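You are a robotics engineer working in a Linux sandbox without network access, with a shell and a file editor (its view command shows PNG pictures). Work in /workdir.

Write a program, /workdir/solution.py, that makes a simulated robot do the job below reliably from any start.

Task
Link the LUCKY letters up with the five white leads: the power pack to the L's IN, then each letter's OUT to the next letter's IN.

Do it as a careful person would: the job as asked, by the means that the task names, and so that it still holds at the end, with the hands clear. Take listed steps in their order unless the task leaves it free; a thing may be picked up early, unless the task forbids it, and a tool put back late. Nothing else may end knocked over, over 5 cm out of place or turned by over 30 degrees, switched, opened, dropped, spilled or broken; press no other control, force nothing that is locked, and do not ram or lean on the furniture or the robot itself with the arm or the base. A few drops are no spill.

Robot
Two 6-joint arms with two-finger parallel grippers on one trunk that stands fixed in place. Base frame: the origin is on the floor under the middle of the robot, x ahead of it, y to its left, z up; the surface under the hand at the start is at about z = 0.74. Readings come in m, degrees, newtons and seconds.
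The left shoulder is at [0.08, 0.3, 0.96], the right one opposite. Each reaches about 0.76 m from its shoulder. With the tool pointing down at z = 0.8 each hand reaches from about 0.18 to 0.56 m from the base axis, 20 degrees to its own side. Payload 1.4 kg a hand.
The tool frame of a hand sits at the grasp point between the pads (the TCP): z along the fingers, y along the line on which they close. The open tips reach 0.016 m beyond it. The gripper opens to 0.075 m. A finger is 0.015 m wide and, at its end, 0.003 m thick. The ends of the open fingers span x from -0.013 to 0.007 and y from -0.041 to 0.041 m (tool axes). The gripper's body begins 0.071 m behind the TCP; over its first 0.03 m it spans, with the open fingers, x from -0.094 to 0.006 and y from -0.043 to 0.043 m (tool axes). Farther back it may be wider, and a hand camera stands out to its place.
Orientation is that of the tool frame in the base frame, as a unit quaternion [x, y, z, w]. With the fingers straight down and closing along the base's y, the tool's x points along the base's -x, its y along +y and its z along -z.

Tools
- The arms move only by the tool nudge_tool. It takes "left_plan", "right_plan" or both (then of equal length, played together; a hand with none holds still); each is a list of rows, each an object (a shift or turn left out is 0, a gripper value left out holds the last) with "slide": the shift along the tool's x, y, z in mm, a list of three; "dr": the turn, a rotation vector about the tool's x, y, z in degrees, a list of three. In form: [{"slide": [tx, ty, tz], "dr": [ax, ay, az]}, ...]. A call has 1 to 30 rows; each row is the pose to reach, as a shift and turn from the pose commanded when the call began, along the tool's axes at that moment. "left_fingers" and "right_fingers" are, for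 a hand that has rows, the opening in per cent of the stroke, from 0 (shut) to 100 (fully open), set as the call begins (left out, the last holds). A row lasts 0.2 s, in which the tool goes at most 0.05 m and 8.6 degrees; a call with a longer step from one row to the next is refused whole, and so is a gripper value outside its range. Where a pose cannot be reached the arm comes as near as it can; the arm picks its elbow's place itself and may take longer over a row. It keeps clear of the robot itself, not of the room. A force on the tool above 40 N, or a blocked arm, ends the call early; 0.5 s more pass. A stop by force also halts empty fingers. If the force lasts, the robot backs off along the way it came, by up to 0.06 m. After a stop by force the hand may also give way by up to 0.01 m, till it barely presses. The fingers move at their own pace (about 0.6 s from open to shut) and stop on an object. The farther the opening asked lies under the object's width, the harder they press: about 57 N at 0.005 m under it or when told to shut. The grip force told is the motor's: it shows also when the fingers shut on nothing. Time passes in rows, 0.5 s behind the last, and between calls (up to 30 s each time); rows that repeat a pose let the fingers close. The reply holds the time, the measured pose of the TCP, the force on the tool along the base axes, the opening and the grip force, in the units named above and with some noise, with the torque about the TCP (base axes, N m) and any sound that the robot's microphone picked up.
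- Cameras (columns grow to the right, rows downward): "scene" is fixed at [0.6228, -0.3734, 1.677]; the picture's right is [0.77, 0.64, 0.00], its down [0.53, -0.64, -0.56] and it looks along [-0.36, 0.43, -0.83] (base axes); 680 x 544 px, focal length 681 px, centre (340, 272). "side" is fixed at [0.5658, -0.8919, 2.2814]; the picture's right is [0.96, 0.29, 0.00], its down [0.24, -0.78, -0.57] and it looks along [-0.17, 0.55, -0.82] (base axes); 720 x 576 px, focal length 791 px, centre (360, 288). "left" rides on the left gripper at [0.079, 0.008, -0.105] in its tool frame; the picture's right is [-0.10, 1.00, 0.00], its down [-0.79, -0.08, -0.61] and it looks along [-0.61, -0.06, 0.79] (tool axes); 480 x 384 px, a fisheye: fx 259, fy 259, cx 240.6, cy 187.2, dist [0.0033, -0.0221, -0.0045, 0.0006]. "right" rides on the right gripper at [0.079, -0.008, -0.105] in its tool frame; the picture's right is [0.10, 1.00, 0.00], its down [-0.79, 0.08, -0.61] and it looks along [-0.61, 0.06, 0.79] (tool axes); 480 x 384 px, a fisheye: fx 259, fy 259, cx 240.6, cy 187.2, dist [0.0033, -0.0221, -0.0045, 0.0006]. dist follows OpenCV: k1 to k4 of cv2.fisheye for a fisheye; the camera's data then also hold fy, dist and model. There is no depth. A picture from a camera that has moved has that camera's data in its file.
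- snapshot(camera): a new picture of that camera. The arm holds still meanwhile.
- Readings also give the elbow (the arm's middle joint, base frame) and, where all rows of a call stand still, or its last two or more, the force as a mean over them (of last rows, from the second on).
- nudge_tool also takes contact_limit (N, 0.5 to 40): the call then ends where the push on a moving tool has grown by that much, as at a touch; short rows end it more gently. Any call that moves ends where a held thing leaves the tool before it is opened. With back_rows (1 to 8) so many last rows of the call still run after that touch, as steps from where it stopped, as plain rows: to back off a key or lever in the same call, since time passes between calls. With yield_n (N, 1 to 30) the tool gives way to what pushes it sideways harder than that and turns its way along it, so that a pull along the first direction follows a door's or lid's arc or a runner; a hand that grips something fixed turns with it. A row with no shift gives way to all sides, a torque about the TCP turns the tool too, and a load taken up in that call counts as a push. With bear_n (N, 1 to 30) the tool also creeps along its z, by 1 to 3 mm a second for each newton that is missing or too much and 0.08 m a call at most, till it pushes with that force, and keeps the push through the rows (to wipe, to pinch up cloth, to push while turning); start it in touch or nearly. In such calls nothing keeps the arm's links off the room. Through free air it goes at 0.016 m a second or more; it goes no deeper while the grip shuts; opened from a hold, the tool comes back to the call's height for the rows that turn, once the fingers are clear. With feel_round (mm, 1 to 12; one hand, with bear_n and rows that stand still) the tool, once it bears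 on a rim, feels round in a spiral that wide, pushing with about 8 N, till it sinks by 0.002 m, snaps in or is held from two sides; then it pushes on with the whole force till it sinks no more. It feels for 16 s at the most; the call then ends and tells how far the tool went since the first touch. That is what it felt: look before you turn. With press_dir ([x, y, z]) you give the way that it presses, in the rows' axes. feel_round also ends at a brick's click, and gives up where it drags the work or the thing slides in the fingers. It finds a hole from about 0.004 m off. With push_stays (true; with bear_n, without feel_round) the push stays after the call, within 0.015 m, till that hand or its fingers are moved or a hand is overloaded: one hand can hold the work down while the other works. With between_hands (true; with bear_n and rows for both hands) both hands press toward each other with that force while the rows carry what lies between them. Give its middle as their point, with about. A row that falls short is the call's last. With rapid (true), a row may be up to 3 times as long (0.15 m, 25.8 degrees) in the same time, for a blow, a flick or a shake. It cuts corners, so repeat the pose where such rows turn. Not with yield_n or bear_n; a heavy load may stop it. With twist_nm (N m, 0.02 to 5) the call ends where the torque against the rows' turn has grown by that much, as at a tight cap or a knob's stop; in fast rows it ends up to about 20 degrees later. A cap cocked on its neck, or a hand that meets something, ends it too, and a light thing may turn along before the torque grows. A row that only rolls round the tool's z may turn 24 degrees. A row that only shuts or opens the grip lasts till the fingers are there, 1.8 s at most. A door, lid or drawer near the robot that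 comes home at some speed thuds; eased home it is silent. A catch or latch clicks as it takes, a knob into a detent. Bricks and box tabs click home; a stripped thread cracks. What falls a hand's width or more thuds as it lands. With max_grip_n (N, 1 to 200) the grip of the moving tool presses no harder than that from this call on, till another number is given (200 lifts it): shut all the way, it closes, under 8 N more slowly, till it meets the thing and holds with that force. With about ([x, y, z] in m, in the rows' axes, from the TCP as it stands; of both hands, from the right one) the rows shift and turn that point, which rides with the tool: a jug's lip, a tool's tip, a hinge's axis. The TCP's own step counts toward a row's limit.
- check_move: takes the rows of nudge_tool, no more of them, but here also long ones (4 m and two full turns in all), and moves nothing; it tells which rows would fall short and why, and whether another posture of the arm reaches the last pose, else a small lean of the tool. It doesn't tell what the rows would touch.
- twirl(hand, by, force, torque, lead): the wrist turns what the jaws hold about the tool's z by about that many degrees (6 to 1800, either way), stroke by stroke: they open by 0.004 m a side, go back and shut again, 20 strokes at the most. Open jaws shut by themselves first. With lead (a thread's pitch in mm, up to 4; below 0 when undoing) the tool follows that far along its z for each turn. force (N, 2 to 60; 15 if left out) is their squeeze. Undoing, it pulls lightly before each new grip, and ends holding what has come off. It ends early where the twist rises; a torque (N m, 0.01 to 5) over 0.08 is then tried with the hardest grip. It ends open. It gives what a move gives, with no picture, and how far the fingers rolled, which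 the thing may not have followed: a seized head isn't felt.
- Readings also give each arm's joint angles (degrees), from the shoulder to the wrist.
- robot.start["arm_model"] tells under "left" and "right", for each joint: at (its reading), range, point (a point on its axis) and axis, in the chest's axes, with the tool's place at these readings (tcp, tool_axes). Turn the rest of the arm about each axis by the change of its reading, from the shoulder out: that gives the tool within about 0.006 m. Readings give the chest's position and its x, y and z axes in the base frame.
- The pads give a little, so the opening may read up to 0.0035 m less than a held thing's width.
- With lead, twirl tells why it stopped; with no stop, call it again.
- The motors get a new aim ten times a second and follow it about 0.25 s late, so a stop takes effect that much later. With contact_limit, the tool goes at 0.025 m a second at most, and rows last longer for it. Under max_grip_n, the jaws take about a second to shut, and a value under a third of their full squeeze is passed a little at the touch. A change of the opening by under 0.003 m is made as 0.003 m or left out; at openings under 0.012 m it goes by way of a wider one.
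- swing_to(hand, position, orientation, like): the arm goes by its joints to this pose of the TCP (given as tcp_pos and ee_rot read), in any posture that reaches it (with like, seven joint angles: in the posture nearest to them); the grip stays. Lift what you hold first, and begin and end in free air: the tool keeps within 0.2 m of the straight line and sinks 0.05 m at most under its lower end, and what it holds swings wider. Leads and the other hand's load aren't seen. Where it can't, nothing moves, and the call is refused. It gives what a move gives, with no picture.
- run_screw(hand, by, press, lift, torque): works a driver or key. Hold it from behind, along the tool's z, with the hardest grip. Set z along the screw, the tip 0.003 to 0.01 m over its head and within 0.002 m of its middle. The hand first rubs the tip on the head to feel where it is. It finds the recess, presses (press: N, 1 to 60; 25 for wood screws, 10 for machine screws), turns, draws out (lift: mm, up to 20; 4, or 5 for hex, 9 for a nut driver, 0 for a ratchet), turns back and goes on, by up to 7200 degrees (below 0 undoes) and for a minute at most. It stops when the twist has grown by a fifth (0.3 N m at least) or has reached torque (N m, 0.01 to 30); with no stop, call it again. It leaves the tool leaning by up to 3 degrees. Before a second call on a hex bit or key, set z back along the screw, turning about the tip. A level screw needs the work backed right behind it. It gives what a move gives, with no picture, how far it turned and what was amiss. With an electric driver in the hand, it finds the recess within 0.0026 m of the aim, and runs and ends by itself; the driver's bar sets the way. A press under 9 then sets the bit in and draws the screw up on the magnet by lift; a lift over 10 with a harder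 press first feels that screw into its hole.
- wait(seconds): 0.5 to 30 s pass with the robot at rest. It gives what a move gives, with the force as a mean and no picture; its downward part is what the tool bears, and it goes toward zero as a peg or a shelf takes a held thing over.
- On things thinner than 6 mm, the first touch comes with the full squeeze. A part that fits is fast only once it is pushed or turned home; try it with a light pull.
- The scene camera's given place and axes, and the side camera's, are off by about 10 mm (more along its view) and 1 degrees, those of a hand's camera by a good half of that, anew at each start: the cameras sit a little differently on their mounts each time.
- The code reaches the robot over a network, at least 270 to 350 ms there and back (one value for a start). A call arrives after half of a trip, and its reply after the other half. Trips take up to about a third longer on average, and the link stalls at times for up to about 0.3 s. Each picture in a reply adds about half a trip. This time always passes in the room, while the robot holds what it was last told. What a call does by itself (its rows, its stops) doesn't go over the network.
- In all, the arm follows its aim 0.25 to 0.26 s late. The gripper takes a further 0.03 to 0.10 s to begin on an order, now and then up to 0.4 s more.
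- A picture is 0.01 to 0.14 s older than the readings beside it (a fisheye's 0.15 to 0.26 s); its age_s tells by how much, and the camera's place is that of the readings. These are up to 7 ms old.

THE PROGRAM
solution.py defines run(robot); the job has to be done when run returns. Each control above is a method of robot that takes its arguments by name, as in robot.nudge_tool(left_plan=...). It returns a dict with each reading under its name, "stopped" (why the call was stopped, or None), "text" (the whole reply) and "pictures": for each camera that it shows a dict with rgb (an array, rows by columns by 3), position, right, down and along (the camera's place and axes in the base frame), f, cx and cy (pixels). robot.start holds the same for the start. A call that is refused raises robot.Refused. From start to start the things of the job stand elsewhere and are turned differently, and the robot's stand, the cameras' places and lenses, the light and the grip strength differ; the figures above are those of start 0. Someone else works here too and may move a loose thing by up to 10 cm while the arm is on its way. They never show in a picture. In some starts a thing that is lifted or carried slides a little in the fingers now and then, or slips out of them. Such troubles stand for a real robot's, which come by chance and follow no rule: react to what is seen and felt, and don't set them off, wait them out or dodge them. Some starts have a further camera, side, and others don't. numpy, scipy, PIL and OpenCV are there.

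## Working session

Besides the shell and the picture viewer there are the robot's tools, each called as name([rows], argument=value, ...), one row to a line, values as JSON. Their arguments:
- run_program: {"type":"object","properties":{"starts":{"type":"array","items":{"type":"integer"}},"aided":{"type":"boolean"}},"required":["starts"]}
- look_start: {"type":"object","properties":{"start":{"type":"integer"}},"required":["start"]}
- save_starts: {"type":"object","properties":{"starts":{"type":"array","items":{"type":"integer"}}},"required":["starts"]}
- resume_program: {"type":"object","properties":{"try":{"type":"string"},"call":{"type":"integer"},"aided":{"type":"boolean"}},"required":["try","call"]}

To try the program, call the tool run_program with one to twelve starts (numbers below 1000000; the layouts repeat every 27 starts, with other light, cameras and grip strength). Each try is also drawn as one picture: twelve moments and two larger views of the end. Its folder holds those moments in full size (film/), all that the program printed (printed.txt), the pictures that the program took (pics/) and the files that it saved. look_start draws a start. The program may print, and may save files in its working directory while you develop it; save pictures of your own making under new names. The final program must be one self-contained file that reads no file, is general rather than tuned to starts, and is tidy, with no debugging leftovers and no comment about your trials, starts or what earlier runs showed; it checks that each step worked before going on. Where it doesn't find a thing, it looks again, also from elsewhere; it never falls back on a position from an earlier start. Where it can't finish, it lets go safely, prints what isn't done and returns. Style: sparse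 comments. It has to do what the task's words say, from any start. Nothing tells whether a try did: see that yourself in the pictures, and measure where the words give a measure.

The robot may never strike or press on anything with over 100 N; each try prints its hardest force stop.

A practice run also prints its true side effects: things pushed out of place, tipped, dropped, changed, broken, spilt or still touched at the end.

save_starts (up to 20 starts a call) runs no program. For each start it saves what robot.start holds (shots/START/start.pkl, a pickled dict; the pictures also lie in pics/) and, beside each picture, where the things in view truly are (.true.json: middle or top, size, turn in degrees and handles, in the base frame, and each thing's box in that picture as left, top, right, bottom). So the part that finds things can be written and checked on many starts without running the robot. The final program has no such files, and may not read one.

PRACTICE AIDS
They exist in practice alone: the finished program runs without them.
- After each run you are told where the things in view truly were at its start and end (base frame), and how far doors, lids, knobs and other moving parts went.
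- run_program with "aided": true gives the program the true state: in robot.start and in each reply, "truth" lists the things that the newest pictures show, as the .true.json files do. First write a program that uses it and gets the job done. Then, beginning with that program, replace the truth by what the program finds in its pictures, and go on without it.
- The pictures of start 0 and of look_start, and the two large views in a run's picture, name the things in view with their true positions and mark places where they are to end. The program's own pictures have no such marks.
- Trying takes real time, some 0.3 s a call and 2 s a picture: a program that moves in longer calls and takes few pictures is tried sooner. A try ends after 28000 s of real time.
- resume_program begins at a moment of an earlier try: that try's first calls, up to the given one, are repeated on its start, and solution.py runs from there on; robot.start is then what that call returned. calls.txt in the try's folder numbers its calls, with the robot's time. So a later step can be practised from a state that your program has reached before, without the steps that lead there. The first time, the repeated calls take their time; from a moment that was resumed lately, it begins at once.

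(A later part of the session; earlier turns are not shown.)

```bash
cd /workdir && cat job.py
```

```text
from hand import *
log = lambda *a: None  # DBG
note = lambda *a: None  # DBG

TILT = np.radians(46)
PINCH = np.array([-0.001, 0, 0.0115])
OPENING = 31
NAMES = ["power pack", "L", "U", "C", "K", "Y"]


def grasp_pose(plug, turn, tilt):
    R = attitude(plug.yaw + turn, tilt)
    return plug.front - plug.axis * 0.0115 - R @ PINCH, R


class Hold:
    """A plug between the fingers: its front and axis in the tool's frame."""

    def __init__(self, hand, plug, view):
        self.hand = hand
        middle, self.axis = (plug.middle - view.tcp) @ view.axes * [1, 0, 1], unit(plug.axis @ view.axes * [1, 0, 1])
        self.front = middle + self.axis * BODY / 2

    def firm(self):
        return 0.0085 < self.hand.gap < 0.0128

    def check(self):
        """Look at the plug again; false if it has left the fingers or no longer sits in them well."""
        view = self.hand.look()
        if not self.firm():
            return False
        frame = view.axes @ np.array([self.axis, [0, 1, 0], np.cross(self.axis, [0, 1, 0])]).T
        spread = np.array([1e-4, 0.002, 0.002, 0.001, 0.04, 0.01])
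        front, axis, quality = fit_plug(view, view.tcp + view.axes @ self.front, frame[:, 0], spread, (4, 2, 1.5), frame, True)
        free = fit_plug(view, front, axis, spread + [0.005, 0, 0, 0, 0, 0], (2, 1.5), frame, True)  # DBG
        log('   held', (front - view.tcp) @ view.axes * 1000, np.degrees([np.arctan2(*(axis @ view.axes)[[0, 2]]), (axis @ view.axes)[1]]), 'q %.2f gap %.1f along %.1f rings %d' % (quality, self.hand.gap * 1000, (free[0] - front) @ axis * 1000, len(view.rings)))  # DBG
        if quality > 0.5:
            self.front, self.axis = (front - view.tcp) @ view.axes, axis @ view.axes
        return quality > 0.5

    @property
    def tilt(self):
        """The lean of the tool that holds the plug level."""
        return np.pi / 2 + np.arctan2(self.axis[0], self.axis[2])

    def tip(self):
        p, R = self.hand.pose()
        return p + R @ (self.front + self.axis * PIN)

    def pose(self, tip, R):
        return tip - R @ (self.front + self.axis * PIN), R


class Job:
    def __init__(self, robot):
        self.survey = Survey()
        self.hands = [Hand(robot, side, self.survey) for side in ("left", "right")]
        self.seated = set()

    def use(self, hand):
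        for other in self.hands:
            if other is not hand:
                self.park(other)
        return hand

    def park(self, hand):
        if not hand.parked:
            hand.travel(np.array([0.3, 0.3 * hand.sign, 0.9]), attitude(0, 0))
            hand.parked = True

    def calibrate(self):
        stations = np.array([(32, 30, 87, 0, -10), (30, 15, 87, 0, -10), (30, 2, 86, -15, 5), (33, -5, 85, -20, 38),
                             (31, 10, 85, 25, 30), (36, 20, 84, -20, 38), (33, 27, 84, 10, 35), (30, 29, 88, 0, 0)])
        for shift in ((0, 0, 0), (2, -3, 1), (-2, -1, 2)):
            for hand in self.hands:
                self.use(hand)
                for x, y, z, yaw, tilt in stations + np.r_[shift, 0, 0]:
                    R = attitude(np.radians(yaw * hand.sign), np.radians(tilt))
                    hand.travel(np.array([x, y * hand.sign, z]) / 100, R, fingers=100)
                    self.survey.views.append(hand.look())
                views = [v for v in self.survey.views if v.side == hand.side]
                tips = find_fingertips(views)
                if tips is not None:
                    self.survey.tips[hand.side] = views[0], tips
            if self.survey.find_row() and len(self.survey.tips) == 2:
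                log('row', self.survey.trials, self.survey.x[30:] * 1000, *['\n    %s %s' % (np.degrees(x[:9]), x[9:] * 1000) for x in (self.survey.x[:15], self.survey.x[15:30])])  # DBG
                return True
            log('row not found', getattr(self.survey, 'trials', None), list(self.survey.tips))  # DBG
        return False

    def look_round(self, ys):
        """Map the table at these places along the row; returns the map and the plugs on it, paired."""
        survey, views = self.survey, []
        for y in ys:
            y = np.clip(y, survey.sockets()[-1, 1] - 0.05, survey.sockets()[0, 1] + 0.05)
            hand = self.use(self.hands[int(y < 0)])
            for x, z, tilt in ((survey.x[30] - 0.105, 0.89, 15), (survey.x[30] - 0.2, 0.91, -3)):
                hand.travel(np.array([x, y, z]), attitude(0, np.radians(tilt)), fingers=0)
                views.append(hand.look())
        table = TableMap(views, survey.x[30])
        plugs = [p for p in (self.inspect(k, views) for k in range(10)) if p]
        shadows = [table.shadow(p.middle) for p in plugs]
        plugs += [p for p in table.lying_plugs() if all(np.linalg.norm(p.middle - s) > 0.012 for s in shadows)]
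        table.pair(plugs)
        note(table, plugs)  # DBG
        return table, plugs

    def inspect(self, k, views):
        """The plug in socket k, if there is one in view; notes whether it is home."""
        socket, inward = self.survey.sockets()[k], self.survey.inward
        views = [v for v in views if v.shows(socket - np.outer([0, 0.03], inward)).all() and abs(v.pos[1] - socket[1]) < 0.16]
        if not views:
            return None
        view = min(views, key=lambda v: np.linalg.norm(v.pos - socket))
        spread = np.array([0.005, 0.001, 0.0003, 0.01, 0.03, 0.05])
        fits = [fit_plug(view, socket - inward * out, inward, spread, (3, 2, 1.5)) for out in (0.001, 0.005)]
        front, axis, quality = max(fits, key=lambda f: f[2])
        out = (socket - front) @ inward
        self.seated.discard(k)
        if quality > 0.3: log('  socket', k, 'out %.1f q %.2f' % (out * 1000, quality), (front - socket)[1:] * 1000, 'dy %.2f' % (view.pos[1] - socket[1]))  # DBG
        if quality < 0.55 or out > PIN or abs((front - socket) @ self.survey.along) > 0.003:
            return None
        if out < 0.0022:
            self.seated.add(k)
        return Plug(front, inward, k)

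    def take(self, hand, plug, turn, tilt):
        """Come down on a plug, looking on the way, and shut the fingers on it."""
        lying = plug.socket is None
        p, R = grasp_pose(plug, turn, tilt)
        if not self.use(hand).travel(p + UP * 0.05, R, fingers=OPENING):
            return None
        for height in (0.02, 0.004):
            view = hand.look()
            if lying and not plug.refit(view, (9, 5, 3, 2, 1.5), 0.45):
                log('  lost at', height)  # DBG
                return None
            p, R = grasp_pose(plug, turn, tilt)
            if not hand.move(p + UP * height, R, 0.008, hold=2):
                return None
            for _ in range(3):
                off = hand.pose()[0] - p
                if abs(off @ R[:, 1]) < 0.0025 and np.linalg.norm(off[:2]) < 0.005:
                    break
                hand.step(p + UP * max(off[2], height), R)
        for _ in range(6):
            hand.step(p - UP * 0.0008 * lying, R)
            off = hand.pose()[0] - p
            log('  down', off * 1000, hand.force)  # DBG
            if abs(off[2]) < 0.001 and np.linalg.norm(off[:2]) < 0.0025:
                break
        view = hand.look()
        if lying and not plug.refit(view, (4, 2, 1.5), 0.45):
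            log('  no refit at the grasp')  # DBG
        hold = Hold(hand, plug, view)
        hand.grip(0)
        log('  shut', hold.front * 1000, hand.gap)  # DBG
        return hold if hold.firm() else None

    def let_go(self, hand):
        hand.send([hand.q] * 2, fingers=OPENING + 6)
        p, R = hand.pose()
        hand.move(p + UP * 0.03 - self.survey.inward * 0.002, R, 0.01)

    def carry(self, hold, p, R):
        """Lift the plug over the others and bring the tool above a pose."""
        hand, here = hold.hand, hold.hand.pose()
        lift = np.r_[min(here[0][0], self.survey.x[30] - 0.05), here[0][1], SOCKET_Z + 0.027]
        return (hand.move(lift, here[1], 0.008) and hold.check()
                and hand.move(np.r_[p[:2], lift[2]], R, 0.014, hold=2) and hold.check())

    def put_down(self, hold):
        hand = hold.hand
        p, R = hand.pose()
        if hand.gap > 0.003:
            p = np.r_[min(p[0], self.survey.x[30] - 0.055), p[1:]]
            hand.move(p, R, 0.008)
            hand.move(np.r_[p[:2], TABLE + PLUG_R + 0.001 - (R @ PINCH)[2]], R, 0.008)
        self.let_go(hand)

    def miss(self, hold, k):
        """The pin's tip against the mouth of a socket: inward, along the row, up."""
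        return np.array([self.survey.inward, self.survey.along, UP]) @ (hold.tip() - self.survey.sockets()[k])

    def facing(self, hold, k, out, bias=np.zeros(3)):
        survey = self.survey
        return hold.pose(survey.sockets()[k] - survey.inward * out + bias, attitude(survey.yaw, hold.tilt))

    def line_up(self, hold, k, bias):
        hand = hold.hand
        for _ in range(16):
            if not hold.check():
                return False
            miss = self.miss(hold, k) - [0, bias @ self.survey.along, bias[2]]
            off = np.linalg.norm(miss[1:])
            log('  line', miss * 1000, hand.force)  # DBG
            if off < 0.0008 and miss[0] > -0.0022:
                break
            hand.step(*self.facing(hold, k, 0.001 if off < 0.0025 else 0.003, bias))
        return True

    def press(self, hold, k):
        """Push straight in with a growing force, which the soft joints get as a lead on their aims."""
        hand, inward = hold.hand, self.survey.inward
        J = hand.chain.jacobian(hand.q, hold.tip())
        slide, lead = np.linalg.solve(J, np.r_[inward, 0, 0, 0]), J[:3].T @ inward / hand.STIFFNESS
        first = depth = self.miss(hold, k)[0]
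        rest, home = hand.q + np.where(slide > 0, hand.up, hand.down) * np.clip(np.abs(slide) / 1.5, 0, 1), False
        for force in range(2, 28, 2):
            if not hand.send([rest + slide * (max(depth, 0) - first) + lead * force] * 2) or not hold.check():
                break
            last, depth = depth, self.miss(hold, k)[0]
            log('  press', force, self.miss(hold, k) * 1000, hand.force)  # DBG
            if home or np.linalg.norm(hand.force) > 36 or (force >= 12 and depth < 0.002):
                break
            home = depth > PIN - 0.0003
        hand.send([(hand.aim + hand.q) / 2, hand.q, hand.q])
        return depth

    def plug_in(self, hold, k):
        hand = hold.hand
        if not self.carry(hold, *self.facing(hold, k, 0.02)):
            return False
        for bias in np.array([(0, 0, 0), (0, 0, 0), (0, 0, 1.2), (0, 0, -1.2)]) / 1000:
            if abs(hold.tilt - TILT) > np.radians(6) or not hand.move(*self.facing(hold, k, 0.007), 0.006):
                return False
            if not self.line_up(hold, k, bias):
                return False
            if self.press(hold, k) > 0.0035:
                return True
        return False

    def plan(self, plug, k):
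        """The arm and the grasp from which a plug can go straight into socket k."""
        ways = []
        seat = grasp_pose(Plug(self.survey.sockets()[k], self.survey.inward), 0, TILT)
        for hand in self.hands:
            for turn in np.radians([0, -10, 10, -20, 20] if plug.socket is None else [0]):
                strain = hand.strain(*grasp_pose(plug, turn, TILT)) + hand.strain(*seat)
                ways.append((strain + 2 * abs(turn), hand, turn))
        strain, hand, turn = min(ways, key=lambda w: w[0])
        log('plan', k, plug.front * 1000, 'yaw %.0f' % np.degrees(plug.yaw), hand.side, 'turn %.0f strain %.2f' % (np.degrees(turn), strain))  # DBG
        return (hand, turn) if np.isfinite(strain) else None

    def choose(self, table, plugs, n):
        """The plug to handle next for link n, and its socket."""
        ends, sockets = (2 * n, 2 * n + 1), self.survey.sockets()
        inside = [p for p in plugs if p.socket in ends]
        for plug in inside:
            if plug.socket not in self.seated:
                return plug, plug.socket
        if inside:
            mate = inside[0].mate
            return (mate, sum(ends) - inside[0].socket) if mate and mate.socket is None else None
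        free = [p for p in plugs if p.socket is None and p.mate and p.mate.socket is None]
        if not free:
            return None
        first = max(free, key=lambda p: (p.middle + p.mate.middle) @ [0.3, 1, 0])
        lead = sorted((first, first.mate), key=lambda p: -p.middle[1])

        def cost(plug, k, side):
            apart = sockets[k] - plug.mate.front
            return np.linalg.norm(apart[:2]) + 2 * max(0, 0.05 - side * apart[1]) + 0.5 * table.crowding(plug)

        return min(zip(lead, ends, (1, -1)), key=lambda c: cost(*c))[:2]

    def link(self, n):
        y, lost = self.survey.sockets()[2 * n:2 * n + 2, 1].mean(), 0
        for _ in range(8):
            table, plugs = self.look_round(y + np.array([[0], [0.07, -0.07], [0.2, 0.03, -0.14]][min(lost, 2)]))
            if {2 * n, 2 * n + 1} <= self.seated:
                return True
            choice = self.choose(table, plugs, n)
            way = choice and self.plan(*choice)
            lost = 0 if way else lost + 1
            if lost > 2:
                break
            if not way:
                continue
            (plug, k), (hand, turn) = choice, way
            hold = self.take(hand, plug, turn, TILT)
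            if hold and plug.socket is not None:
                self.press(hold, k)
            if hold and plug.socket is None and not self.plug_in(hold, k):
                log('FAILED', k)  # DBG
                self.put_down(hold)
            else:
                self.let_go(hand)
        return False

    def work(self):
        if not self.calibrate():
            return print("Not done: the sockets were not found.")
        for n in range(5):
            if not self.link(n):
                print(f"Not done: {NAMES[n]} to {NAMES[n + 1]}.")
        for hand in self.hands:
            self.park(hand)
```

```bash
cd /workdir && ls runs runs/010_start0 | head -40; wc -l runs/010_start0/out.txt; cut -c1-170 runs/010_start0/out.txt | head -230
```

```text
runs:
003_start0
004_start0
005_start0
006_start0
006_start1
006_start2
006_start3
006_start7
006_start9
007_start0
008_start0
009_start0
010_start0

runs/010_start0:
calls.txt
film
film.png
log.pkl
map00.png
map01.png
map02.png
map03.png
map04.png
map05.png
map06.png
map07.png
map08.png
out.txt
pics
printed.txt
solution.py
432 runs/010_start0/out.txt
[33] row (np.int64(86), 86, 86) [464.28 358.38   1.24] 
    [ 0.56  0.65  0.15  1.83  1.67 -2.09 -0.31  0.06  0.04] [1.93 2.73 4.06 1.19 1.   1.27] 
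    [ 0.02  0.72  0.2   0.89 -0.6   6.14 -0.58 -0.19 -0.15] [ 2.09  5.95 11.24 -1.19 -1.    2.73]
[38]   socket 1 out -1.3 q 0.40 [0.76 0.02] dy 0.05
[38]   socket 2 out -1.0 q 0.43 [ 0.42 -0.04] dy 0.11
[38] MAP 0 [(None, 393, 299, 6, 4), (None, 380, 210, -22, 2), (None, 366, 163, -20, 1), (None, 330, 84, -8, None), (None, 387, 347, 6, 0)]
[38] plan 0 [386.98 347.03 746.1 ] yaw 6 left turn 0 strain 0.80
[46]   down [-2.41 -1.36 -0.17] [ 0.2 -0.1  5.8]
[47]   down [-2.19  0.09 -0.2 ] [-5.  -3.6 10.6]
[49]   shut [-9.94  0.   21.96] 0.0111
[51]    held [-9.51 -0.34 22.36] [-44.69   0.24] q 0.90 gap 11.2 along -3.9 rings 4
[53]    held [-9.92 -0.41 21.96] [-44.19   0.05] q 0.80 gap 11.1 along -3.7 rings 3
[55]    held [-10.45   0.01  21.43] [-44.65   0.15] q 0.90 gap 11.2 along -3.1 rings 3
[55]   line [-10.12  -1.89  -2.71] [-4.3  0.2  4.4]
[57]    held [-9.7  -0.06 22.16] [-44.53   0.55] q 0.90 gap 11.2 along -3.8 rings 3
[57]   line [-3.93 -3.   -0.18] [-5.3  0.4  2.5]
[59]    held [-9.92  0.46 21.93] [-44.12   0.9 ] q 0.93 gap 11.2 along -3.1 rings 3
[59]   line [-3.8   1.24 -0.39] [-1.4  1.2 -4. ]
[61]    held [-10.33   0.41  21.53] [-43.85   0.53] q 0.97 gap 11.1 along -1.9 rings 3
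[61]   line [-0.71  0.71  1.54] [-4.2 -0.9  2.8]
[63]    held [-9.68 -0.46 22.14] [-44.55   0.78] q 0.90 gap 11.1 along -3.0 rings 3
[63]   line [-1.82  2.09 -1.74] [ 1.  -1.2  2.9]
[65]    held [-10.6    0.51  21.23] [-44.1    0.86] q 0.97 gap 11.2 along -2.5 rings 3
[65]   line [-4.26  1.37 -0.3 ] [-0.6 -0.1 -4.8]
[67]    held [-9.86  0.39 21.94] [-44.11   0.78] q 1.00 gap 11.2 along -1.9 rings 3
[67]   line [-1.12 -0.55  0.46] [-5.4  0.2  3.7]
[69]    held [-10.01  -0.21  21.78] [-44.8    0.56] q 1.00 gap 11.1 along -1.7 rings 3
[69]   press 2 [ 2.49 -0.88  2.44] [-5.9 -0.2  2. ]
[71]    held [-9.39 -0.16 22.36] [-41.49   0.66] q 0.87 gap 10.7 along -5.9 rings 3
[71]   press 4 [3.56 0.12 0.17] [-6.9 -1.2  2.9]
[73]    held [-9.06 -0.01 22.64] [-41.17   0.8 ] q 0.83 gap 10.7 along -6.1 rings 3
[73]   press 6 [ 4.5   0.16 -0.03] [-10.   -0.8   3.4]
[75]    held [-9.16 -0.19 22.55] [-41.02   0.89] q 0.87 gap 10.7 along -5.8 rings 3
[75]   press 8 [ 4.93  0.02 -0.07] [-11.9  -1.8   3.3]
[77]    held [-8.93  0.01 22.74] [-41.23   0.98] q 0.77 gap 10.7 along -6.4 rings 3
[77]   press 10 [ 6.06  0.26 -0.01] [-14.8  -1.3   3. ]
[79]    held [-8.89 -0.08 22.77] [-40.76   1.08] q 0.77 gap 10.7 along -5.7 rings 3
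[79]   press 12 [ 6.71  0.33 -0.17] [-18.4  -1.    3.7]
[81]    held [-9.08  0.03 22.59] [-41.09   1.11] q 0.76 gap 10.7 along -5.5 rings 3
[81]   press 14 [ 7.61  0.35 -0.16] [-21.7  -2.4   5.5]
[83]    held [-9.02  0.13 22.64] [-41.14   1.23] q 0.71 gap 10.7 along -5.6 rings 3
[83]   press 16 [ 7.96  0.34 -0.18] [-22.9  -3.5   6.3]
[85]    held [-9.08  0.3  22.58] [-40.98   1.24] q 0.83 gap 10.7 along -5.1 rings 3
[85]   press 18 [ 8.05  0.35 -0.17] [-25.5  -1.8   4.1]
[87]    held [-8.94  0.29 22.69] [-41.19   1.15] q 0.81 gap 10.7 along -5.4 rings 2
[87]   press 20 [10.6   0.47 -0.21] [-23.4  -1.4   4. ]
[89]    held [-9.26  0.08 22.41] [-41.37   0.98] q 0.89 gap 10.7 along -5.4 rings 2
[89]   press 22 [12.3   0.84 -0.12] [-26.5  -1.7   1.8]
[97]   socket 0 out -1.2 q 1.00 [-0.14 -0.2 ] dy -0.03
[97]   socket 1 out -1.3 q 0.34 [0.52 0.01] dy 0.05
[97]   socket 2 out -1.1 q 0.38 [ 0.58 -0.03] dy 0.10
[97] MAP 1 [(0, 466, 358, 0, 1), (None, 405, 281, -31, 0), (None, 380, 210, -22, 3), (None, 363, 165, -21, 2), (None, 329, 87, -7, None)]
[97] plan 1 [404.99 281.03 746.1 ] yaw -31 left turn 0 strain 0.65
[105]   down [1.64 0.37 0.04] [-1.9  1.4  9.4]
[107]   shut [-6.73 -0.   18.48] 0.0109
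[109]    held [-6.57 -0.2  18.63] [-42.4   0.1] q 0.93 gap 10.9 along -0.4 rings 4
[111]    held [-7.07  0.3  18.18] [-42.05   0.32] q 0.75 gap 10.9 along 1.6 rings 3
[113]    held [-7.11  0.48 18.15] [-42.1    0.42] q 0.93 gap 10.9 along 1.4 rings 3
[113]   line [-10.04   0.55  -3.49] [-2.9 -0.2  3.3]
[115]    held [-7.23  0.5  18.05] [-42.01   0.41] q 0.93 gap 10.9 along 1.3 rings 3
[115]   line [-4.16  1.26 -0.68] [-3.3 -0.5  3.8]
[117]    held [-6.91  0.38 18.34] [-42.2    0.53] q 0.93 gap 10.9 along 1.4 rings 3
[117]   line [-1.99 -0.47  0.14] [-6.2 -1.6  4.9]
[119]    held [-6.9   0.66 18.35] [-42.25   0.59] q 0.90 gap 10.9 along 1.0 rings 3
[119]   press 2 [-0.97 -0.54  0.14] [-8.2  0.7  4.5]
[121]    held [-7.07  0.84 18.2 ] [-41.93   0.54] q 0.93 gap 10.9 along 1.1 rings 3
[121]   press 4 [-0.27 -0.54  0.03] [-10.5  -0.7   4.6]
[123]    held [-7.15  0.61 18.13] [-42.21   0.5 ] q 0.93 gap 10.9 along 0.8 rings 3
[123]   press 6 [-0.25 -0.52  0.2 ] [-9.6  1.   4.1]
[125]    held [-6.89  0.48 18.36] [-42.29   0.51] q 0.93 gap 10.9 along 0.4 rings 3
[125]   press 8 [ 0.14 -0.58  0.19] [-11.5   0.5   2.7]
[127]    held [-6.92  0.65 18.34] [-42.25   0.42] q 0.93 gap 10.9 along 0.6 rings 3
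[127]   press 10 [ 0.1  -0.54  0.25] [-12.    0.2   3.2]
[129]    held [-6.68  0.49 18.57] [-42.21   0.4 ] q 0.93 gap 10.9 along 0.6 rings 3
[129]   press 12 [ 0.47 -0.5   0.28] [-13.5   0.4   0.3]
[132]    held [-7.19  0.68 18.11] [-42.42   0.49] q 0.93 gap 10.9 along 0.7 rings 3
[132]   line [-8.4  -1.15  0.09] [ 2.9 -0.1 -5.7]
[134]    held [-7.    0.72 18.28] [-42.45   0.55] q 0.93 gap 10.9 along 0.8 rings 3
[134]   line [-1.95 -0.52  0.08] [-5.8  0.5  4.5]
[136]    held [-7.01  0.74 18.28] [-42.31   0.63] q 0.93 gap 10.9 along 1.6 rings 3
[136]   press 2 [-1.3  -0.57  0.13] [-8.   0.   4.2]
[138]    held [-7.12  0.46 18.18] [-42.25   0.49] q 0.93 gap 10.9 along 0.2 rings 3
[138]   press 4 [-0.63 -0.56  0.22] [-8.9  0.9  3.6]
[140]    held [-6.97  0.73 18.31] [-42.27   0.42] q 0.97 gap 10.9 along -0.1 rings 3
[140]   press 6 [-0.21 -0.55  0.2 ] [-11.2   0.7   3.2]
[142]    held [-6.94  0.77 18.34] [-42.02   0.42] q 0.93 gap 10.9 along -0.5 rings 3
[142]   press 8 [ 0.14 -0.54  0.12] [-10.5   0.9   3.6]
[144]    held [-6.78  0.7  18.49] [-42.29   0.48] q 0.93 gap 10.9 along 0.5 rings 3
[144]   press 10 [ 0.81 -0.52  0.15] [-12.8  -0.3   3.8]
[146]    held [-6.82  0.67 18.45] [-42.04   0.31] q 0.93 gap 10.9 along 0.3 rings 3
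[146]   press 12 [ 0.92 -0.54  0.16] [-14.8   0.8   4. ]
[149]    held [-7.61  0.32 17.74] [-42.28   0.26] q 0.93 gap 10.9 along 0.7 rings 3
[149]   line [-4.36 -0.53  0.29] [ 3.8 -0.1 -5.4]
[151]    held [-6.53  0.42 18.72] [-40.47   0.21] q 0.90 gap 10.9 along 2.0 rings 3
[151]   line [-1.39 -0.42 -1.12] [-6.2 -0.9  4.8]
[153]    held [-6.65  0.29 18.62] [-40.87   0.13] q 0.93 gap 10.9 along 0.6 rings 3
[153]   line [-2.   -0.32 -0.81] [1.4 0.3 2.2]
[155]    held [-6.58  0.45 18.69] [-40.65   0.05] q 0.93 gap 10.9 along 1.1 rings 3
[155]   line [-2.11 -0.26 -0.9 ] [-5.1  1.2  0.5]
[157]    held [-6.55  0.44 18.72] [-40.53  -0.06] q 0.93 gap 10.9 along 1.3 rings 3
[157]   line [-2.09 -0.32 -0.88] [1.1 0.3 3.6]
[159]    held [-6.73  0.78 18.57] [-40.57   0.01] q 0.97 gap 10.9 along 1.5 rings 3
[159]   line [-2.58 -0.49 -0.81] [ 0.5  0.6 -6.7]
[161]    held [-6.64  0.2  18.65] [-40.65   0.07] q 0.93 gap 10.9 along 1.4 rings 3
[161]   line [-2.25 -0.25 -0.85] [0.7 0.7 2.6]
[163]    held [-6.75  0.23 18.56] [-40.59   0.05] q 0.90 gap 10.9 along 1.7 rings 3
[163]   line [-2.32 -0.36 -0.95] [-1.1 -0.4  3.3]
[165]    held [-6.71  0.33 18.6 ] [-40.55   0.03] q 0.87 gap 10.9 along 1.7 rings 3
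[165]   line [-2.14 -0.22 -0.9 ] [-1.3  0.2  4.7]
[167]    held [-6.74  0.32 18.58] [-40.56   0.06] q 0.93 gap 10.9 along 1.5 rings 3
[167]   line [-2.18 -0.32 -0.92] [-2.1  0.6  4.3]
[169]    held [-6.66  0.32 18.65] [-40.67  -0.02] q 0.93 gap 10.9 along 1.8 rings 3
[169]   line [-2.08 -0.25 -0.96] [-0.5  0.4  5.4]
[171]    held [-6.86  0.4  18.49] [-40.64  -0.06] q 0.97 gap 10.9 along 1.4 rings 3
[171]   line [-2.28 -0.52 -0.83] [-1.4  0.2 -4.2]
[173]    held [-7.    0.18 18.37] [-40.57  -0.05] q 0.93 gap 10.9 along 1.3 rings 3
[173]   line [-2.2  -0.44 -0.88] [-3.2  0.2 -2.4]
[175]    held [-6.76  0.8  18.58] [-40.65   0.01] q 0.90 gap 10.9 along 1.3 rings 3
[175]   line [-2.15 -0.39 -0.89] [-3.6  1.3 -3. ]
[177]    held [-6.66  0.41 18.67] [-40.55   0.  ] q 0.93 gap 10.9 along 1.5 rings 3
[177]   line [-2.   -0.41 -0.92] [-3.3  0.3 -1.8]
[179]    held [-6.7   0.33 18.64] [-40.63   0.  ] q 0.97 gap 10.9 along 1.3 rings 3
[179]   line [-2.12 -0.45 -0.94] [-2.5 -0.6 -3.6]
[182]    held [-6.8   0.12 18.56] [-40.74  -0.07] q 0.97 gap 10.9 along 1.0 rings 3
[182]   press 2 [-0.57 -0.24  0.31] [-9.   0.8  6.1]
[184]    held [-6.84  0.63 18.53] [-40.63  -0.13] q 0.93 gap 10.9 along 1.3 rings 3
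[184]   press 4 [-0.44 -0.28  0.26] [-8.9  1.   3.7]
[186]    held [-6.85 -0.05 18.53] [-40.74  -0.25] q 0.97 gap 10.9 along 1.2 rings 3
[186]   press 6 [-0.13 -0.25  0.32] [-11.7   0.5   2.7]
[188]    held [-6.72  0.36 18.64] [-40.56  -0.21] q 0.97 gap 10.9 along 0.8 rings 3
[188]   press 8 [ 0.85 -0.32  0.22] [-13.1   0.8   4.2]
[190]    held [-6.82  0.08 18.56] [-40.71  -0.28] q 0.97 gap 10.9 along 1.1 rings 3
[190]   press 10 [ 1.21 -0.08  0.28] [-16.4  -0.1   3.9]
[192]    held [-6.65  0.2  18.71] [-40.63  -0.2 ] q 0.97 gap 10.9 along 2.0 rings 3
[192]   press 12 [ 1.4  -0.21  0.33] [-17.    0.4   3.7]
[195]    held [-6.89  0.26 18.52] [-40.9   -0.18] q 0.97 gap 10.9 along 1.3 rings 3
[195]   line [-6.14 -0.58  3.37] [ 3.5  0.3 -4.6]
[197]    held [-6.29  0.26 19.04] [-39.44  -0.25] q 0.87 gap 10.9 along 1.0 rings 3
[197]   line [-3.86  0.29 -0.71] [-4.3 -0.3  2.9]
[199]    held [-6.35  0.37 18.99] [-39.58  -0.2 ] q 0.93 gap 10.9 along 0.6 rings 3
[199]   line [-2.97 -0.8  -0.95] [ 0.9 -0.2  3.7]
[201]    held [-6.55  0.42 18.84] [-39.32  -0.17] q 0.93 gap 10.9 along 1.8 rings 3
[201]   line [-3.47 -1.04 -2.21] [1.1 0.2 4.6]
[203]    held [-6.55  0.44 18.85] [-39.19  -0.19] q 0.93 gap 10.9 along 1.9 rings 3
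[203]   line [-3.31 -1.05 -1.89] [0.5 1.  2.9]
[205]    held [-6.41  0.73 18.97] [-39.22  -0.09] q 0.93 gap 10.9 along 1.3 rings 3
[205]   line [-3.65 -1.05 -1.78] [-1.1  1.5 -3.4]
[207]    held [-6.51  0.6  18.9 ] [-39.2    0.04] q 0.93 gap 10.9 along 1.6 rings 3
[207]   line [-3.49 -1.11 -1.76] [-4.2  1.6 -2.2]
[209]    held [-6.52  0.48 18.9 ] [-39.83   0.25] q 0.93 gap 10.9 along 2.4 rings 3
[209]   line [-3.56 -1.14 -1.65] [-5.5  0.8 -1.8]
[211]    held [-6.45  0.4  18.97] [-40.2    0.36] q 0.90 gap 10.9 along 1.5 rings 3
[211]   line [-3.58 -1.1  -2.11] [-5.   0.9 -4. ]
[213]    held [-6.53  0.61 18.9 ] [-39.3    0.21] q 0.83 gap 10.9 along 1.0 rings 3
[213]   line [-3.33 -0.37 -3.45] [-4.3  1.8 -4.9]
[215]    held [-6.71  0.49 18.76] [-39.41   0.22] q 0.90 gap 10.9 along 0.8 rings 3
[215]   line [-3.69  0.05 -2.08] [ 3.3  1.5 -3.3]
[217]    held [-6.82  0.54 18.67] [-40.74   0.06] q 0.97 gap 11.1 along 1.4 rings 3
[217]   line [-1.78 -0.16  1.36] [-0.7  1.1  4.1]
[219]    held [-6.91  0.79 18.6 ] [-40.89   0.23] q 0.97 gap 10.9 along 0.3 rings 3
[219]   line [-0.59 -0.37  1.49] [-6.5  0.8 -3.1]
[221]    held [-6.9   0.58 18.61] [-40.95   0.23] q 0.97 gap 10.9 along 1.3 rings 3
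[221]   line [-0.24 -0.27  1.4 ] [-7.2  0.7 -1.2]
[223]    held [-6.79  0.19 18.72] [-41.     0.18] q 0.97 gap 10.9 along 1.2 rings 3
[223]   line [ 0.78 -0.18  1.28] [-9.6  1.3  5. ]
[225]    held [-6.91  0.05 18.63] [-40.85   0.06] q 0.97 gap 10.9 along 1.5 rings 3
[225]   line [ 0.08 -0.21  1.41] [-2.6  1.4 -3. ]
[228]    held [-6.66  0.34 18.85] [-40.67   0.09] q 0.97 gap 10.9 along 1.3 rings 3
[228]   press 2 [ 0.49 -0.08  0.16] [-8.4  0.8  3.5]
[230]    held [-7.06  0.58 18.51] [-40.7    0.07] q 0.97 gap 10.9 along 1.2 rings 3
[230]   press 4 [ 0.68 -0.33  0.16] [-11.8   0.5   3.1]
[232]    held [-6.96  0.63 18.6 ] [-40.66  -0.02] q 0.93 gap 10.9 along 1.7 rings 3
[232]   press 6 [ 0.87 -0.21  0.22] [-12.9   1.8   2.6]
[234]    held [-6.62  0.56 18.9 ] [-40.84   0.  ] q 0.97 gap 10.9 along 1.4 rings 3
[234]   press 8 [ 1.39 -0.14  0.27] [-14.6   2.3   1.9]
[236]    held [-6.84  0.34 18.72] [-40.77   0.09] q 0.87 gap 10.9 along 1.6 rings 3
[236]   press 10 [ 1.49 -0.14  0.32] [-15.6   2.3   4.5]
[238]    held [-6.82  0.39 18.73] [-40.81   0.05] q 0.93 gap 10.9 along 1.3 rings 3
[238]   press 12 [ 2.07 -0.18  0.35] [-17.5   1.7   2. ]
[240]    held [-6.78  0.29 18.77] [-40.68  -0.01] q 0.87 gap 10.9 along 0.5 rings 3
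[240]   press 14 [ 2.28 -0.17  0.4 ] [-19.1   1.6   2.7]
[242]    held [-6.78  0.51 18.78] [-40.86  -0.04] q 0.97 gap 10.9 along 1.4 rings 3
[242]   press 16 [ 3.57 -0.34  0.47] [-20.1   1.7   0.8]
[244]    held [-6.89  0.53 18.68] [-40.95   0.05] q 0.97 gap 10.9 along 0.2 rings 3
[244]   press 18 [ 6.4  -0.31  0.53] [-20.2   1.5   0.8]
[246]    held [-6.94  0.59 18.64] [-41.2    0.03] q 0.97 gap 10.9 along 0.2 rings 3
[246]   press 20 [ 6.81 -0.06  0.59] [-27.6   1.8   1.7]
[248]    held [-6.92  0.39 18.66] [-41.04  -0.14] q 0.97 gap 10.9 along 0.2 rings 3
[248]   press 22 [7.11 0.18 0.55] [-31.    3.5   4. ]
[250]    held [-6.77  0.34 18.79] [-41.2   -0.22] q 0.97 gap 10.9 along -0.1 rings 2
[250]   press 24 [ 6.97 -0.01  0.59] [-32.8   2.1   3.5]
[251] STOP stopped in row 2 (left hand): the arm was blocked; the commanded pose is now the measured one
[259]   socket 0 out -0.6 q 0.94 [-0.31 -0.1 ] dy -0.03
[259]   socket 1 out -0.0 q 1.00 [-0.52  0.13] dy 0.05
[259]   socket 2 out -1.4 q 0.37 [-0.32  0.09] dy 0.11
[259] MAP 2 [(0, 465, 358, 0, 1), (1, 464, 275, 0, 0), (None, 380, 210, -22, 3), (None, 361, 163, -28, 2), (None, 330, 85, -5, None)]
[263]   socket 1 out -0.1 q 1.00 [-0.26  0.23] dy -0.08
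[263]   socket 3 out -1.4 q 0.39 [-0.17  0.09] dy 0.05
[263]   socket 4 out -1.1 q 0.36 [0.56 0.01] dy 0.10
[263] MAP 3 [(1, 465, 275, 0, None), (None, 362, 166, -22, 5), (None, 329, 89, -7, 3), (None, 324, 39, -7, 2), (None, 315, -37, 33, None), (None, 380, 210, -22, 1), (None
[263] plan 3 [362.37 165.57 746.1 ] yaw -22 left turn 0 strain 0.77
[271]   down [ 1.96 -0.16  1.04] [0.5 0.8 4.9]
[272]   down [ 2.17 -0.24  0.74] [-0.2  0.3  2.8]
[274]   shut [-7.9   0.   21.11] 0.0111
[276]    held [-7.61 -0.48 21.37] [-44.81   0.2 ] q 0.83 gap 11.1 along -5.5 rings 6
[278]    held [-8.12 -0.51 20.86] [-44.12   0.46] q 0.73 gap 11.1 along -4.6 rings 4
[280]    held [-8.2  -0.77 20.78] [-44.04   0.38] q 0.87 gap 11.3 along -4.7 rings 4
[280]   line [-3.61  2.89  2.98] [-4.1  1.2  1.8]
[282]    held [-7.46 -0.13 21.48] [-44.71   0.52] q 0.90 gap 11.3 along -4.3 rings 4
[282]   line [-0.26  1.88  3.18] [-5.5  0.9  3.1]
[284]    held [-7.38  0.26 21.54] [-44.43   0.78] q 0.90 gap 11.3 along -4.8 rings 4
[284]   line [-2.54  0.56 -0.17] [-3.4  2.4  2.3]
[286]    held [-7.96 -0.18 20.97] [-44.34   0.93] q 0.97 gap 11.2 along -4.7 rings 4
[286]   line [-2.68  0.42 -1.17] [-4.   2.2  3.1]
[288]    held [-7.94  0.13 20.98] [-44.24   1.08] q 0.97 gap 11.2 along -4.5 rings 4
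[288]   line [0.01 0.22 0.86] [-2.2  0.7  0.3]
[290]    held [-7.99  0.09 20.93] [-44.3    0.92] q 0.90 gap 11.2 along -4.4 rings 4
[290]   line [-2.66 -1.72 -1.11] [-0.2 -0.8  2.8]
[292]    held [-7.95 -0.31 20.96] [-44.29   0.79] q 0.97 gap 11.2 along -3.9 rings 4
[292]   line [-2.94 -0.75 -1.35] [-2.  -0.2  1.5]
[294]    held [-8.08 -0.16 20.82] [-44.21   0.9 ] q 1.00 gap 11.3 along -3.9 rings 4
[294]   line [-0.69  0.79  0.5 ] [-1.9  1.2 -0.1]
[296]    held [-7.93 -0.02 20.96] [-43.64   0.92] q 0.97 gap 11.3 along -4.2 rings 4
[296]   line [-0.13  0.51  0.72] [-2.7  0.4  0.3]
[298]    held [-7.79  0.16 21.08] [-44.03   1.11] q 0.83 gap 11.2 along -4.6 rings 4
[298]   line [ 2.2  -0.7   2.69] [-0.2 -0.7  3.8]
[300]    held [-7.83  0.   21.03] [-44.2    1.06] q 0.97 gap 11.3 along -3.7 rings 4
[300]   line [ 1.99 -1.1   2.63] [ 3.2 -1.6 -3.6]
[302]    held [-7.71 -0.28 21.14] [-44.15   1.  ] q 0.90 gap 11.3 along -4.8 rings 4
[302]   line [-0.57 -1.38  0.43] [ 4.6 -1.  -3.9]
```

View /workdir/start0/pics/000_scene.png

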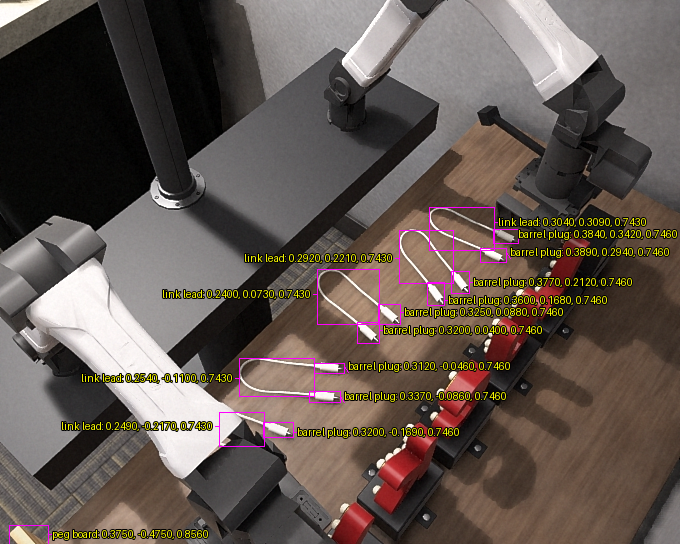

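```bash
cd /workdir && grep -v held runs/010_start0/out.txt | cut -c1-190 | sed -n '128,260p'; tail -20 runs/010_start0/printed.txt | cut -c1-250
```

```text
[304]   line [-1.28 -1.37  0.11] [-2.6  1.4 -2.7]
[306]   line [-1.21  0.39  0.23] [0.1 0.4 3.9]
[308]   press 2 [3.77 3.17 3.71] [-5.2  1.1  2. ]
[310]   press 4 [3.95 4.28 3.07] [-11.1   1.5   4.2]
[312]   press 6 [3.78 4.74 2.53] [-12.1   3.    3.1]
[314]   press 8 [3.78 4.66 2.06] [-13.5   1.3   3.4]
[316]   press 10 [3.86 4.74 2.09] [-14.8   1.4   3.9]
[318]   press 12 [4.07 4.81 2.22] [-16.1   2.4   5.5]
[320]   press 14 [3.9  4.77 2.16] [-16.4   1.    3.8]
[322]   press 16 [3.96 4.65 2.11] [-19.1   0.4   4. ]
[324]   press 18 [4.08 4.56 2.25] [-21.8   0.2   6. ]
[326]   press 20 [4.34 4.52 2.52] [-25.5   1.4   4.6]
[328]   press 22 [4.25 3.98 2.79] [-26.    2.3   6.3]
[330]   press 24 [4.8  2.94 3.66] [-27.6   4.4   5.1]
[332]   press 26 [5.62 2.64 3.99] [-29.    1.8   3.7]
[340]   socket 0 out -1.0 q 1.00 [ 0.15 -0.18] dy -0.16
[340]   socket 1 out -0.4 q 1.00 [-0.29  0.29] dy -0.08
[340]   socket 3 out -1.1 q 0.31 [-0.68  0.08] dy 0.05
[340]   socket 4 out -1.2 q 0.30 [-0.45  0.08] dy 0.10
[340] MAP 4 [(0, 465, 359, 0, None), (1, 465, 275, 0, 6), (None, 324, 40, -6, 3), (None, 329, 89, -6, 2), (None, 452, 153, 18, 7), (None, 314, -37, 33, None), (None, 468, 375, 12, 1), (None,
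[340] plan 2 [397.85 230.45 746.1 ] yaw 39 left turn 0 strain 0.57
[347]   down [ 1.62 -0.13  1.39] [-0.7 -1.4  3.4]
[348]   down [ 2.3  -0.43  0.63] [-4.9  2.6  4.9]
[350]   shut [-8.28  0.   19.72] 0.0113
[356]   line [-3.74  0.26  0.88] [-5.8 -1.1  4.1]
[358]   line [-2.87 -0.59 -0.18] [-2.6  1.1  3.4]
[360]   line [ 2.48 -0.14  2.4 ] [-3.9  0.8  2.8]
[362]   line [-2.83 -0.99 -2.61] [-0.2  1.5 -5.3]
[364]   line [-2.5  -0.26 -0.08] [ 4.8 -1.9 -4.2]
[366]   line [-4.6   0.77 -1.55] [-0.3 -1.7  3.2]
[368]   line [-1.65  1.37  0.18] [-5.1 -0.1  3.3]
[370]   line [1.02 0.77 2.34] [ 0.8 -0.3  4.8]
[372]   line [ 0.92 -0.1   0.19] [-1.4 -0.2  3.9]
[374]   press 2 [2.53 0.32 0.32] [-4.7  0.2  1.5]
[376]   press 4 [ 4.4   0.34 -0.08] [-7.1  0.1  1.5]
[378]   press 6 [ 6.38  0.38 -0.13] [-9.7  1.6  1.9]
[380]   press 8 [ 7.87  0.36 -0.16] [-12.1   0.8   3.6]
[382]   press 10 [ 9.98  0.04 -0.2 ] [-14.7   0.3   2.2]
[384]   press 12 [12.74  0.2  -0.26] [-14.8   0.4   2.6]
[392]   socket 1 out -0.4 q 1.00 [-0.45  0.13] dy -0.08
[392]   socket 2 out -0.8 q 1.00 [-0.41 -0.02] dy -0.02
[392]   socket 3 out -1.5 q 0.41 [-0.39  0.11] dy 0.05
[392]   socket 4 out -1.2 q 0.33 [-0.32  0.07] dy 0.10
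[392] MAP 5 [(1, 465, 275, 0, None), (2, 465, 221, 0, 4), (None, 329, 89, -6, 3), (None, 324, 40, -7, 2), (None, 451, 150, -6, 1), (None, 315, -37, 34, None)]
[392] plan 3 [451.24 150.14 746.1 ] yaw -6 left turn 0 strain 0.54
[399]   down [1.09 0.14 1.06] [ 0.8 -0.7  3.4]
[400]   down [-0.1  -0.71 -0.12] [0.8 0.4 5.1]
[402]   shut [-8.08 -0.   18.71] 0.0111
[408]   line [-5.11  1.5   0.96] [-4.2  0.8  3.5]
[410]   line [-1.74 -0.25  0.18] [-6.4  1.1  4.3]
[412]   press 2 [-1.2  -0.27  0.23] [-7.3  2.3  3.1]
[414]   press 4 [-0.45 -0.29  0.26] [-8.8  1.8  3.6]
[416]   press 6 [-0.29 -0.32  0.29] [-10.1   2.4   2. ]
[418]   press 8 [ 0.7  -0.24  0.25] [-12.3   2.8   2. ]
[420]   press 10 [ 0.95 -0.4   0.33] [-14.1   1.5   1.4]
[422]   press 12 [ 1.34 -0.33  0.38] [-16.6   1.7   2.2]
[425]   line [ 0.33 -0.33  0.51] [ 9.8 -2.1 -8.6]
[427]   press 2 [ 1.01 -0.24  0.29] [-7.1  2.6  2.7]
[429]   press 4 [ 1.15 -0.32  0.32] [-8.9  1.9  2.3]
[431]   press 6 [ 1.29 -0.32  0.37] [-10.1   2.6   1.7]
[433]   press 8 [ 1.4  -0.21  0.28] [-13.2   2.6   2.6]
[435]   press 10 [ 1.3  -0.36  0.32] [-14.1   2.4   1.9]
[437]   press 12 [ 1.6  -0.32  0.34] [-15.5   2.    1.4]
[440]   line [ 0.43 -0.51 -0.57] [ 9.9 -1.2 -7.8]
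[442]   press 2 [ 1.48 -0.11  0.23] [-8.9  2.4  3.4]
[444]   press 4 [ 1.4  -0.14  0.25] [-10.6   2.    4.2]
[446]   press 6 [1.47 0.09 0.35] [-13.    2.8   2.8]
[448]   press 8 [1.73 0.14 0.29] [-14.2   2.9   3.6]
[450]   press 10 [1.79 0.15 0.2 ] [-15.2   5.    4.4]
[452]   press 12 [1.78 0.19 0.46] [-16.1   2.6   2.5]
[455]   line [ 0.47 -0.02  0.16] [ 9.6 -1.6 -9.9]
[457]   press 2 [ 1.3   0.52 -1.97] [-7.3  1.9  3. ]
[459]   press 4 [ 1.45  0.5  -2.73] [-11.8   3.7   4.9]
[461]   press 6 [ 1.4   0.53 -2.66] [-12.3   2.    4.9]
[463]   press 8 [ 1.55  0.48 -2.42] [-15.1   3.1   3.2]
[465]   press 10 [ 1.59  0.54 -2.28] [-16.    3.5   3.4]
[467]   press 12 [ 1.93  0.71 -2.39] [-16.4   3.7   2.9]
[468] FAILED 3
[477]   socket 1 out -0.4 q 1.00 [-0.49  0.3 ] dy -0.08
[477]   socket 2 out -0.7 q 1.00 [-0.41  0.03] dy -0.02
[477]   socket 3 out -1.5 q 0.33 [-0.85  0.09] dy 0.05
[477] MAP 6 [(1, 465, 275, 0, None), (2, 465, 221, 0, 2), (None, 435, 152, -13, 1), (None, 329, 89, -6, 4), (None, 324, 40, -7, 3), (None, 315, -37, 33, None)]
[477] plan 3 [435.45 152.41 746.1 ] yaw -13 left turn 0 strain 0.56
[484]   down [0.26 0.31 0.27] [-1.2 -0.7  3.8]
[486]   shut [-9.53  0.   20.66] 0.0109
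[492]   line [-4.75  1.21  2.37] [-5.3  0.6  3.9]
[494]   line [0.86 2.14 4.39] [-5.3  0.8  2.3]
[496]   line [-1.63  1.01  0.04] [-4.9  2.   2.4]
[498]   line [-1.26 -0.61  0.04] [-5.4  2.   2.6]
[500]   press 2 [1.19 0.14 0.01] [-6.4  3.3  2.6]
[502]   press 4 [2.06 0.13 0.05] [-8.5  2.2  1.7]
[504]   press 6 [2.98 0.12 0.1 ] [-11.6   2.3   1.8]
[506]   press 8 [3.94 0.06 0.03] [-13.7   1.1   2.6]
[508]   press 10 [4.53 0.05 0.  ] [-15.9   2.5   1.5]
[510]   press 12 [4.49 0.02 0.11] [-17.3   2.8   1.3]
[512]   press 14 [4.84 0.08 0.13] [-19.4   3.8   1.1]
[514]   press 16 [ 5.16 -0.02  0.11] [-19.3   2.9   1.4]
[516]   press 18 [ 6.14 -0.02  0.04] [-21.1   2.5   3.6]
[518]   press 20 [ 6.74 -0.07  0.14] [-23.9   3.    3.4]
[520]   press 22 [ 7.01 -0.12  0.22] [-25.7   3.3   3.2]
[522]   press 24 [ 9.84 -0.09  0.09] [-25.6   2.6   1.3]
[524]   press 26 [10.9  -0.08  0.04] [-31.8   4.    2.3]
[532]   socket 1 out -0.5 q 1.00 [-0.54  0.13] dy -0.08
[532]   socket 2 out -0.6 q 1.00 [-0.53  0.02] dy -0.02
[532]   socket 3 out -1.0 q 1.00 [-0.52 -0.07] dy 0.05
[532]   socket 4 out -1.2 q 0.35 [-0.58  0.1 ] dy 0.10
[532] MAP 7 [(1, 465, 275, 0, None), (2, 465, 221, 0, 2), (3, 466, 150, 0, 1), (None, 329, 89, -6, 4), (None, 324, 40, -6, 3), (None, 315, -37, 33, None), (None, 463, 282, 0, 7), (None, 466,
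[536]   socket 2 out -0.8 q 1.00 [0.32 0.08] dy -0.15
[536]   socket 3 out -0.9 q 1.00 [ 0.36 -0.04] dy -0.08
[536]   socket 6 out -1.2 q 0.38 [-0.23  0.08] dy 0.10
[536] MAP 8 [(2, 465, 222, 0, 1), (3, 465, 151, 0, 0), (None, 324, 42, -7, 3), (None, 329, 90, -7, 2), (None, 314, -36, 33, 5), (None, 340, -77, 32, 4), (None, 324, -164, 17, None), (None, 4
[536] plan 5 [323.56  41.59 746.1 ] yaw -7 left turn 0 strain 0.78
[549]   down [-19.82   5.23  94.91] [-2.6  1.2  2.2]
[550]   down [-19.72   5.22  94.91] [-2.7  2.   1.8]
[551]   down [-19.72   5.22  94.91] [-2.8  2.2  1.7]
[552]   down [-19.63   5.22  94.91] [-1.6  1.   1.8]
[553]   down [-51.25  63.29 105.44] [ 0.  -2.2 -0.3]
[554]   down [-85.19 114.72 109.91] [ 2.7 -1.8  1.9]
[555]   no refit at the grasp
[556]   shut [  5.     0.   167.69] 0.0
         ~~~~~~^^
  File "/workdir/job.py", line 295, in work
    if not self.link(n):
           ~~~~~~~~~^^^
  File "/workdir/job.py", line 288, in link
    self.let_go(hand)
    ~~~~~~~~~~~^^^^^^
  File "/workdir/job.py", line 161, in let_go
    hand.send([hand.q] * 2, fingers=OPENING + 6)
    ~~~~~~~~~^^^^^^^^^^^^^^^^^^^^^^^^^^^^^^^^^^^
  File "/workdir/hand.py", line 65, in send
    reply = self.robot.nudge_tool(**order)
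  File "/workdir/rec.py", line 12, in call
    r=getattr(s.robot,k)(**kw)
           ~~~~~~~~~~~~^^
Refused: row 1 steps farther than a row can; nothing moved
```

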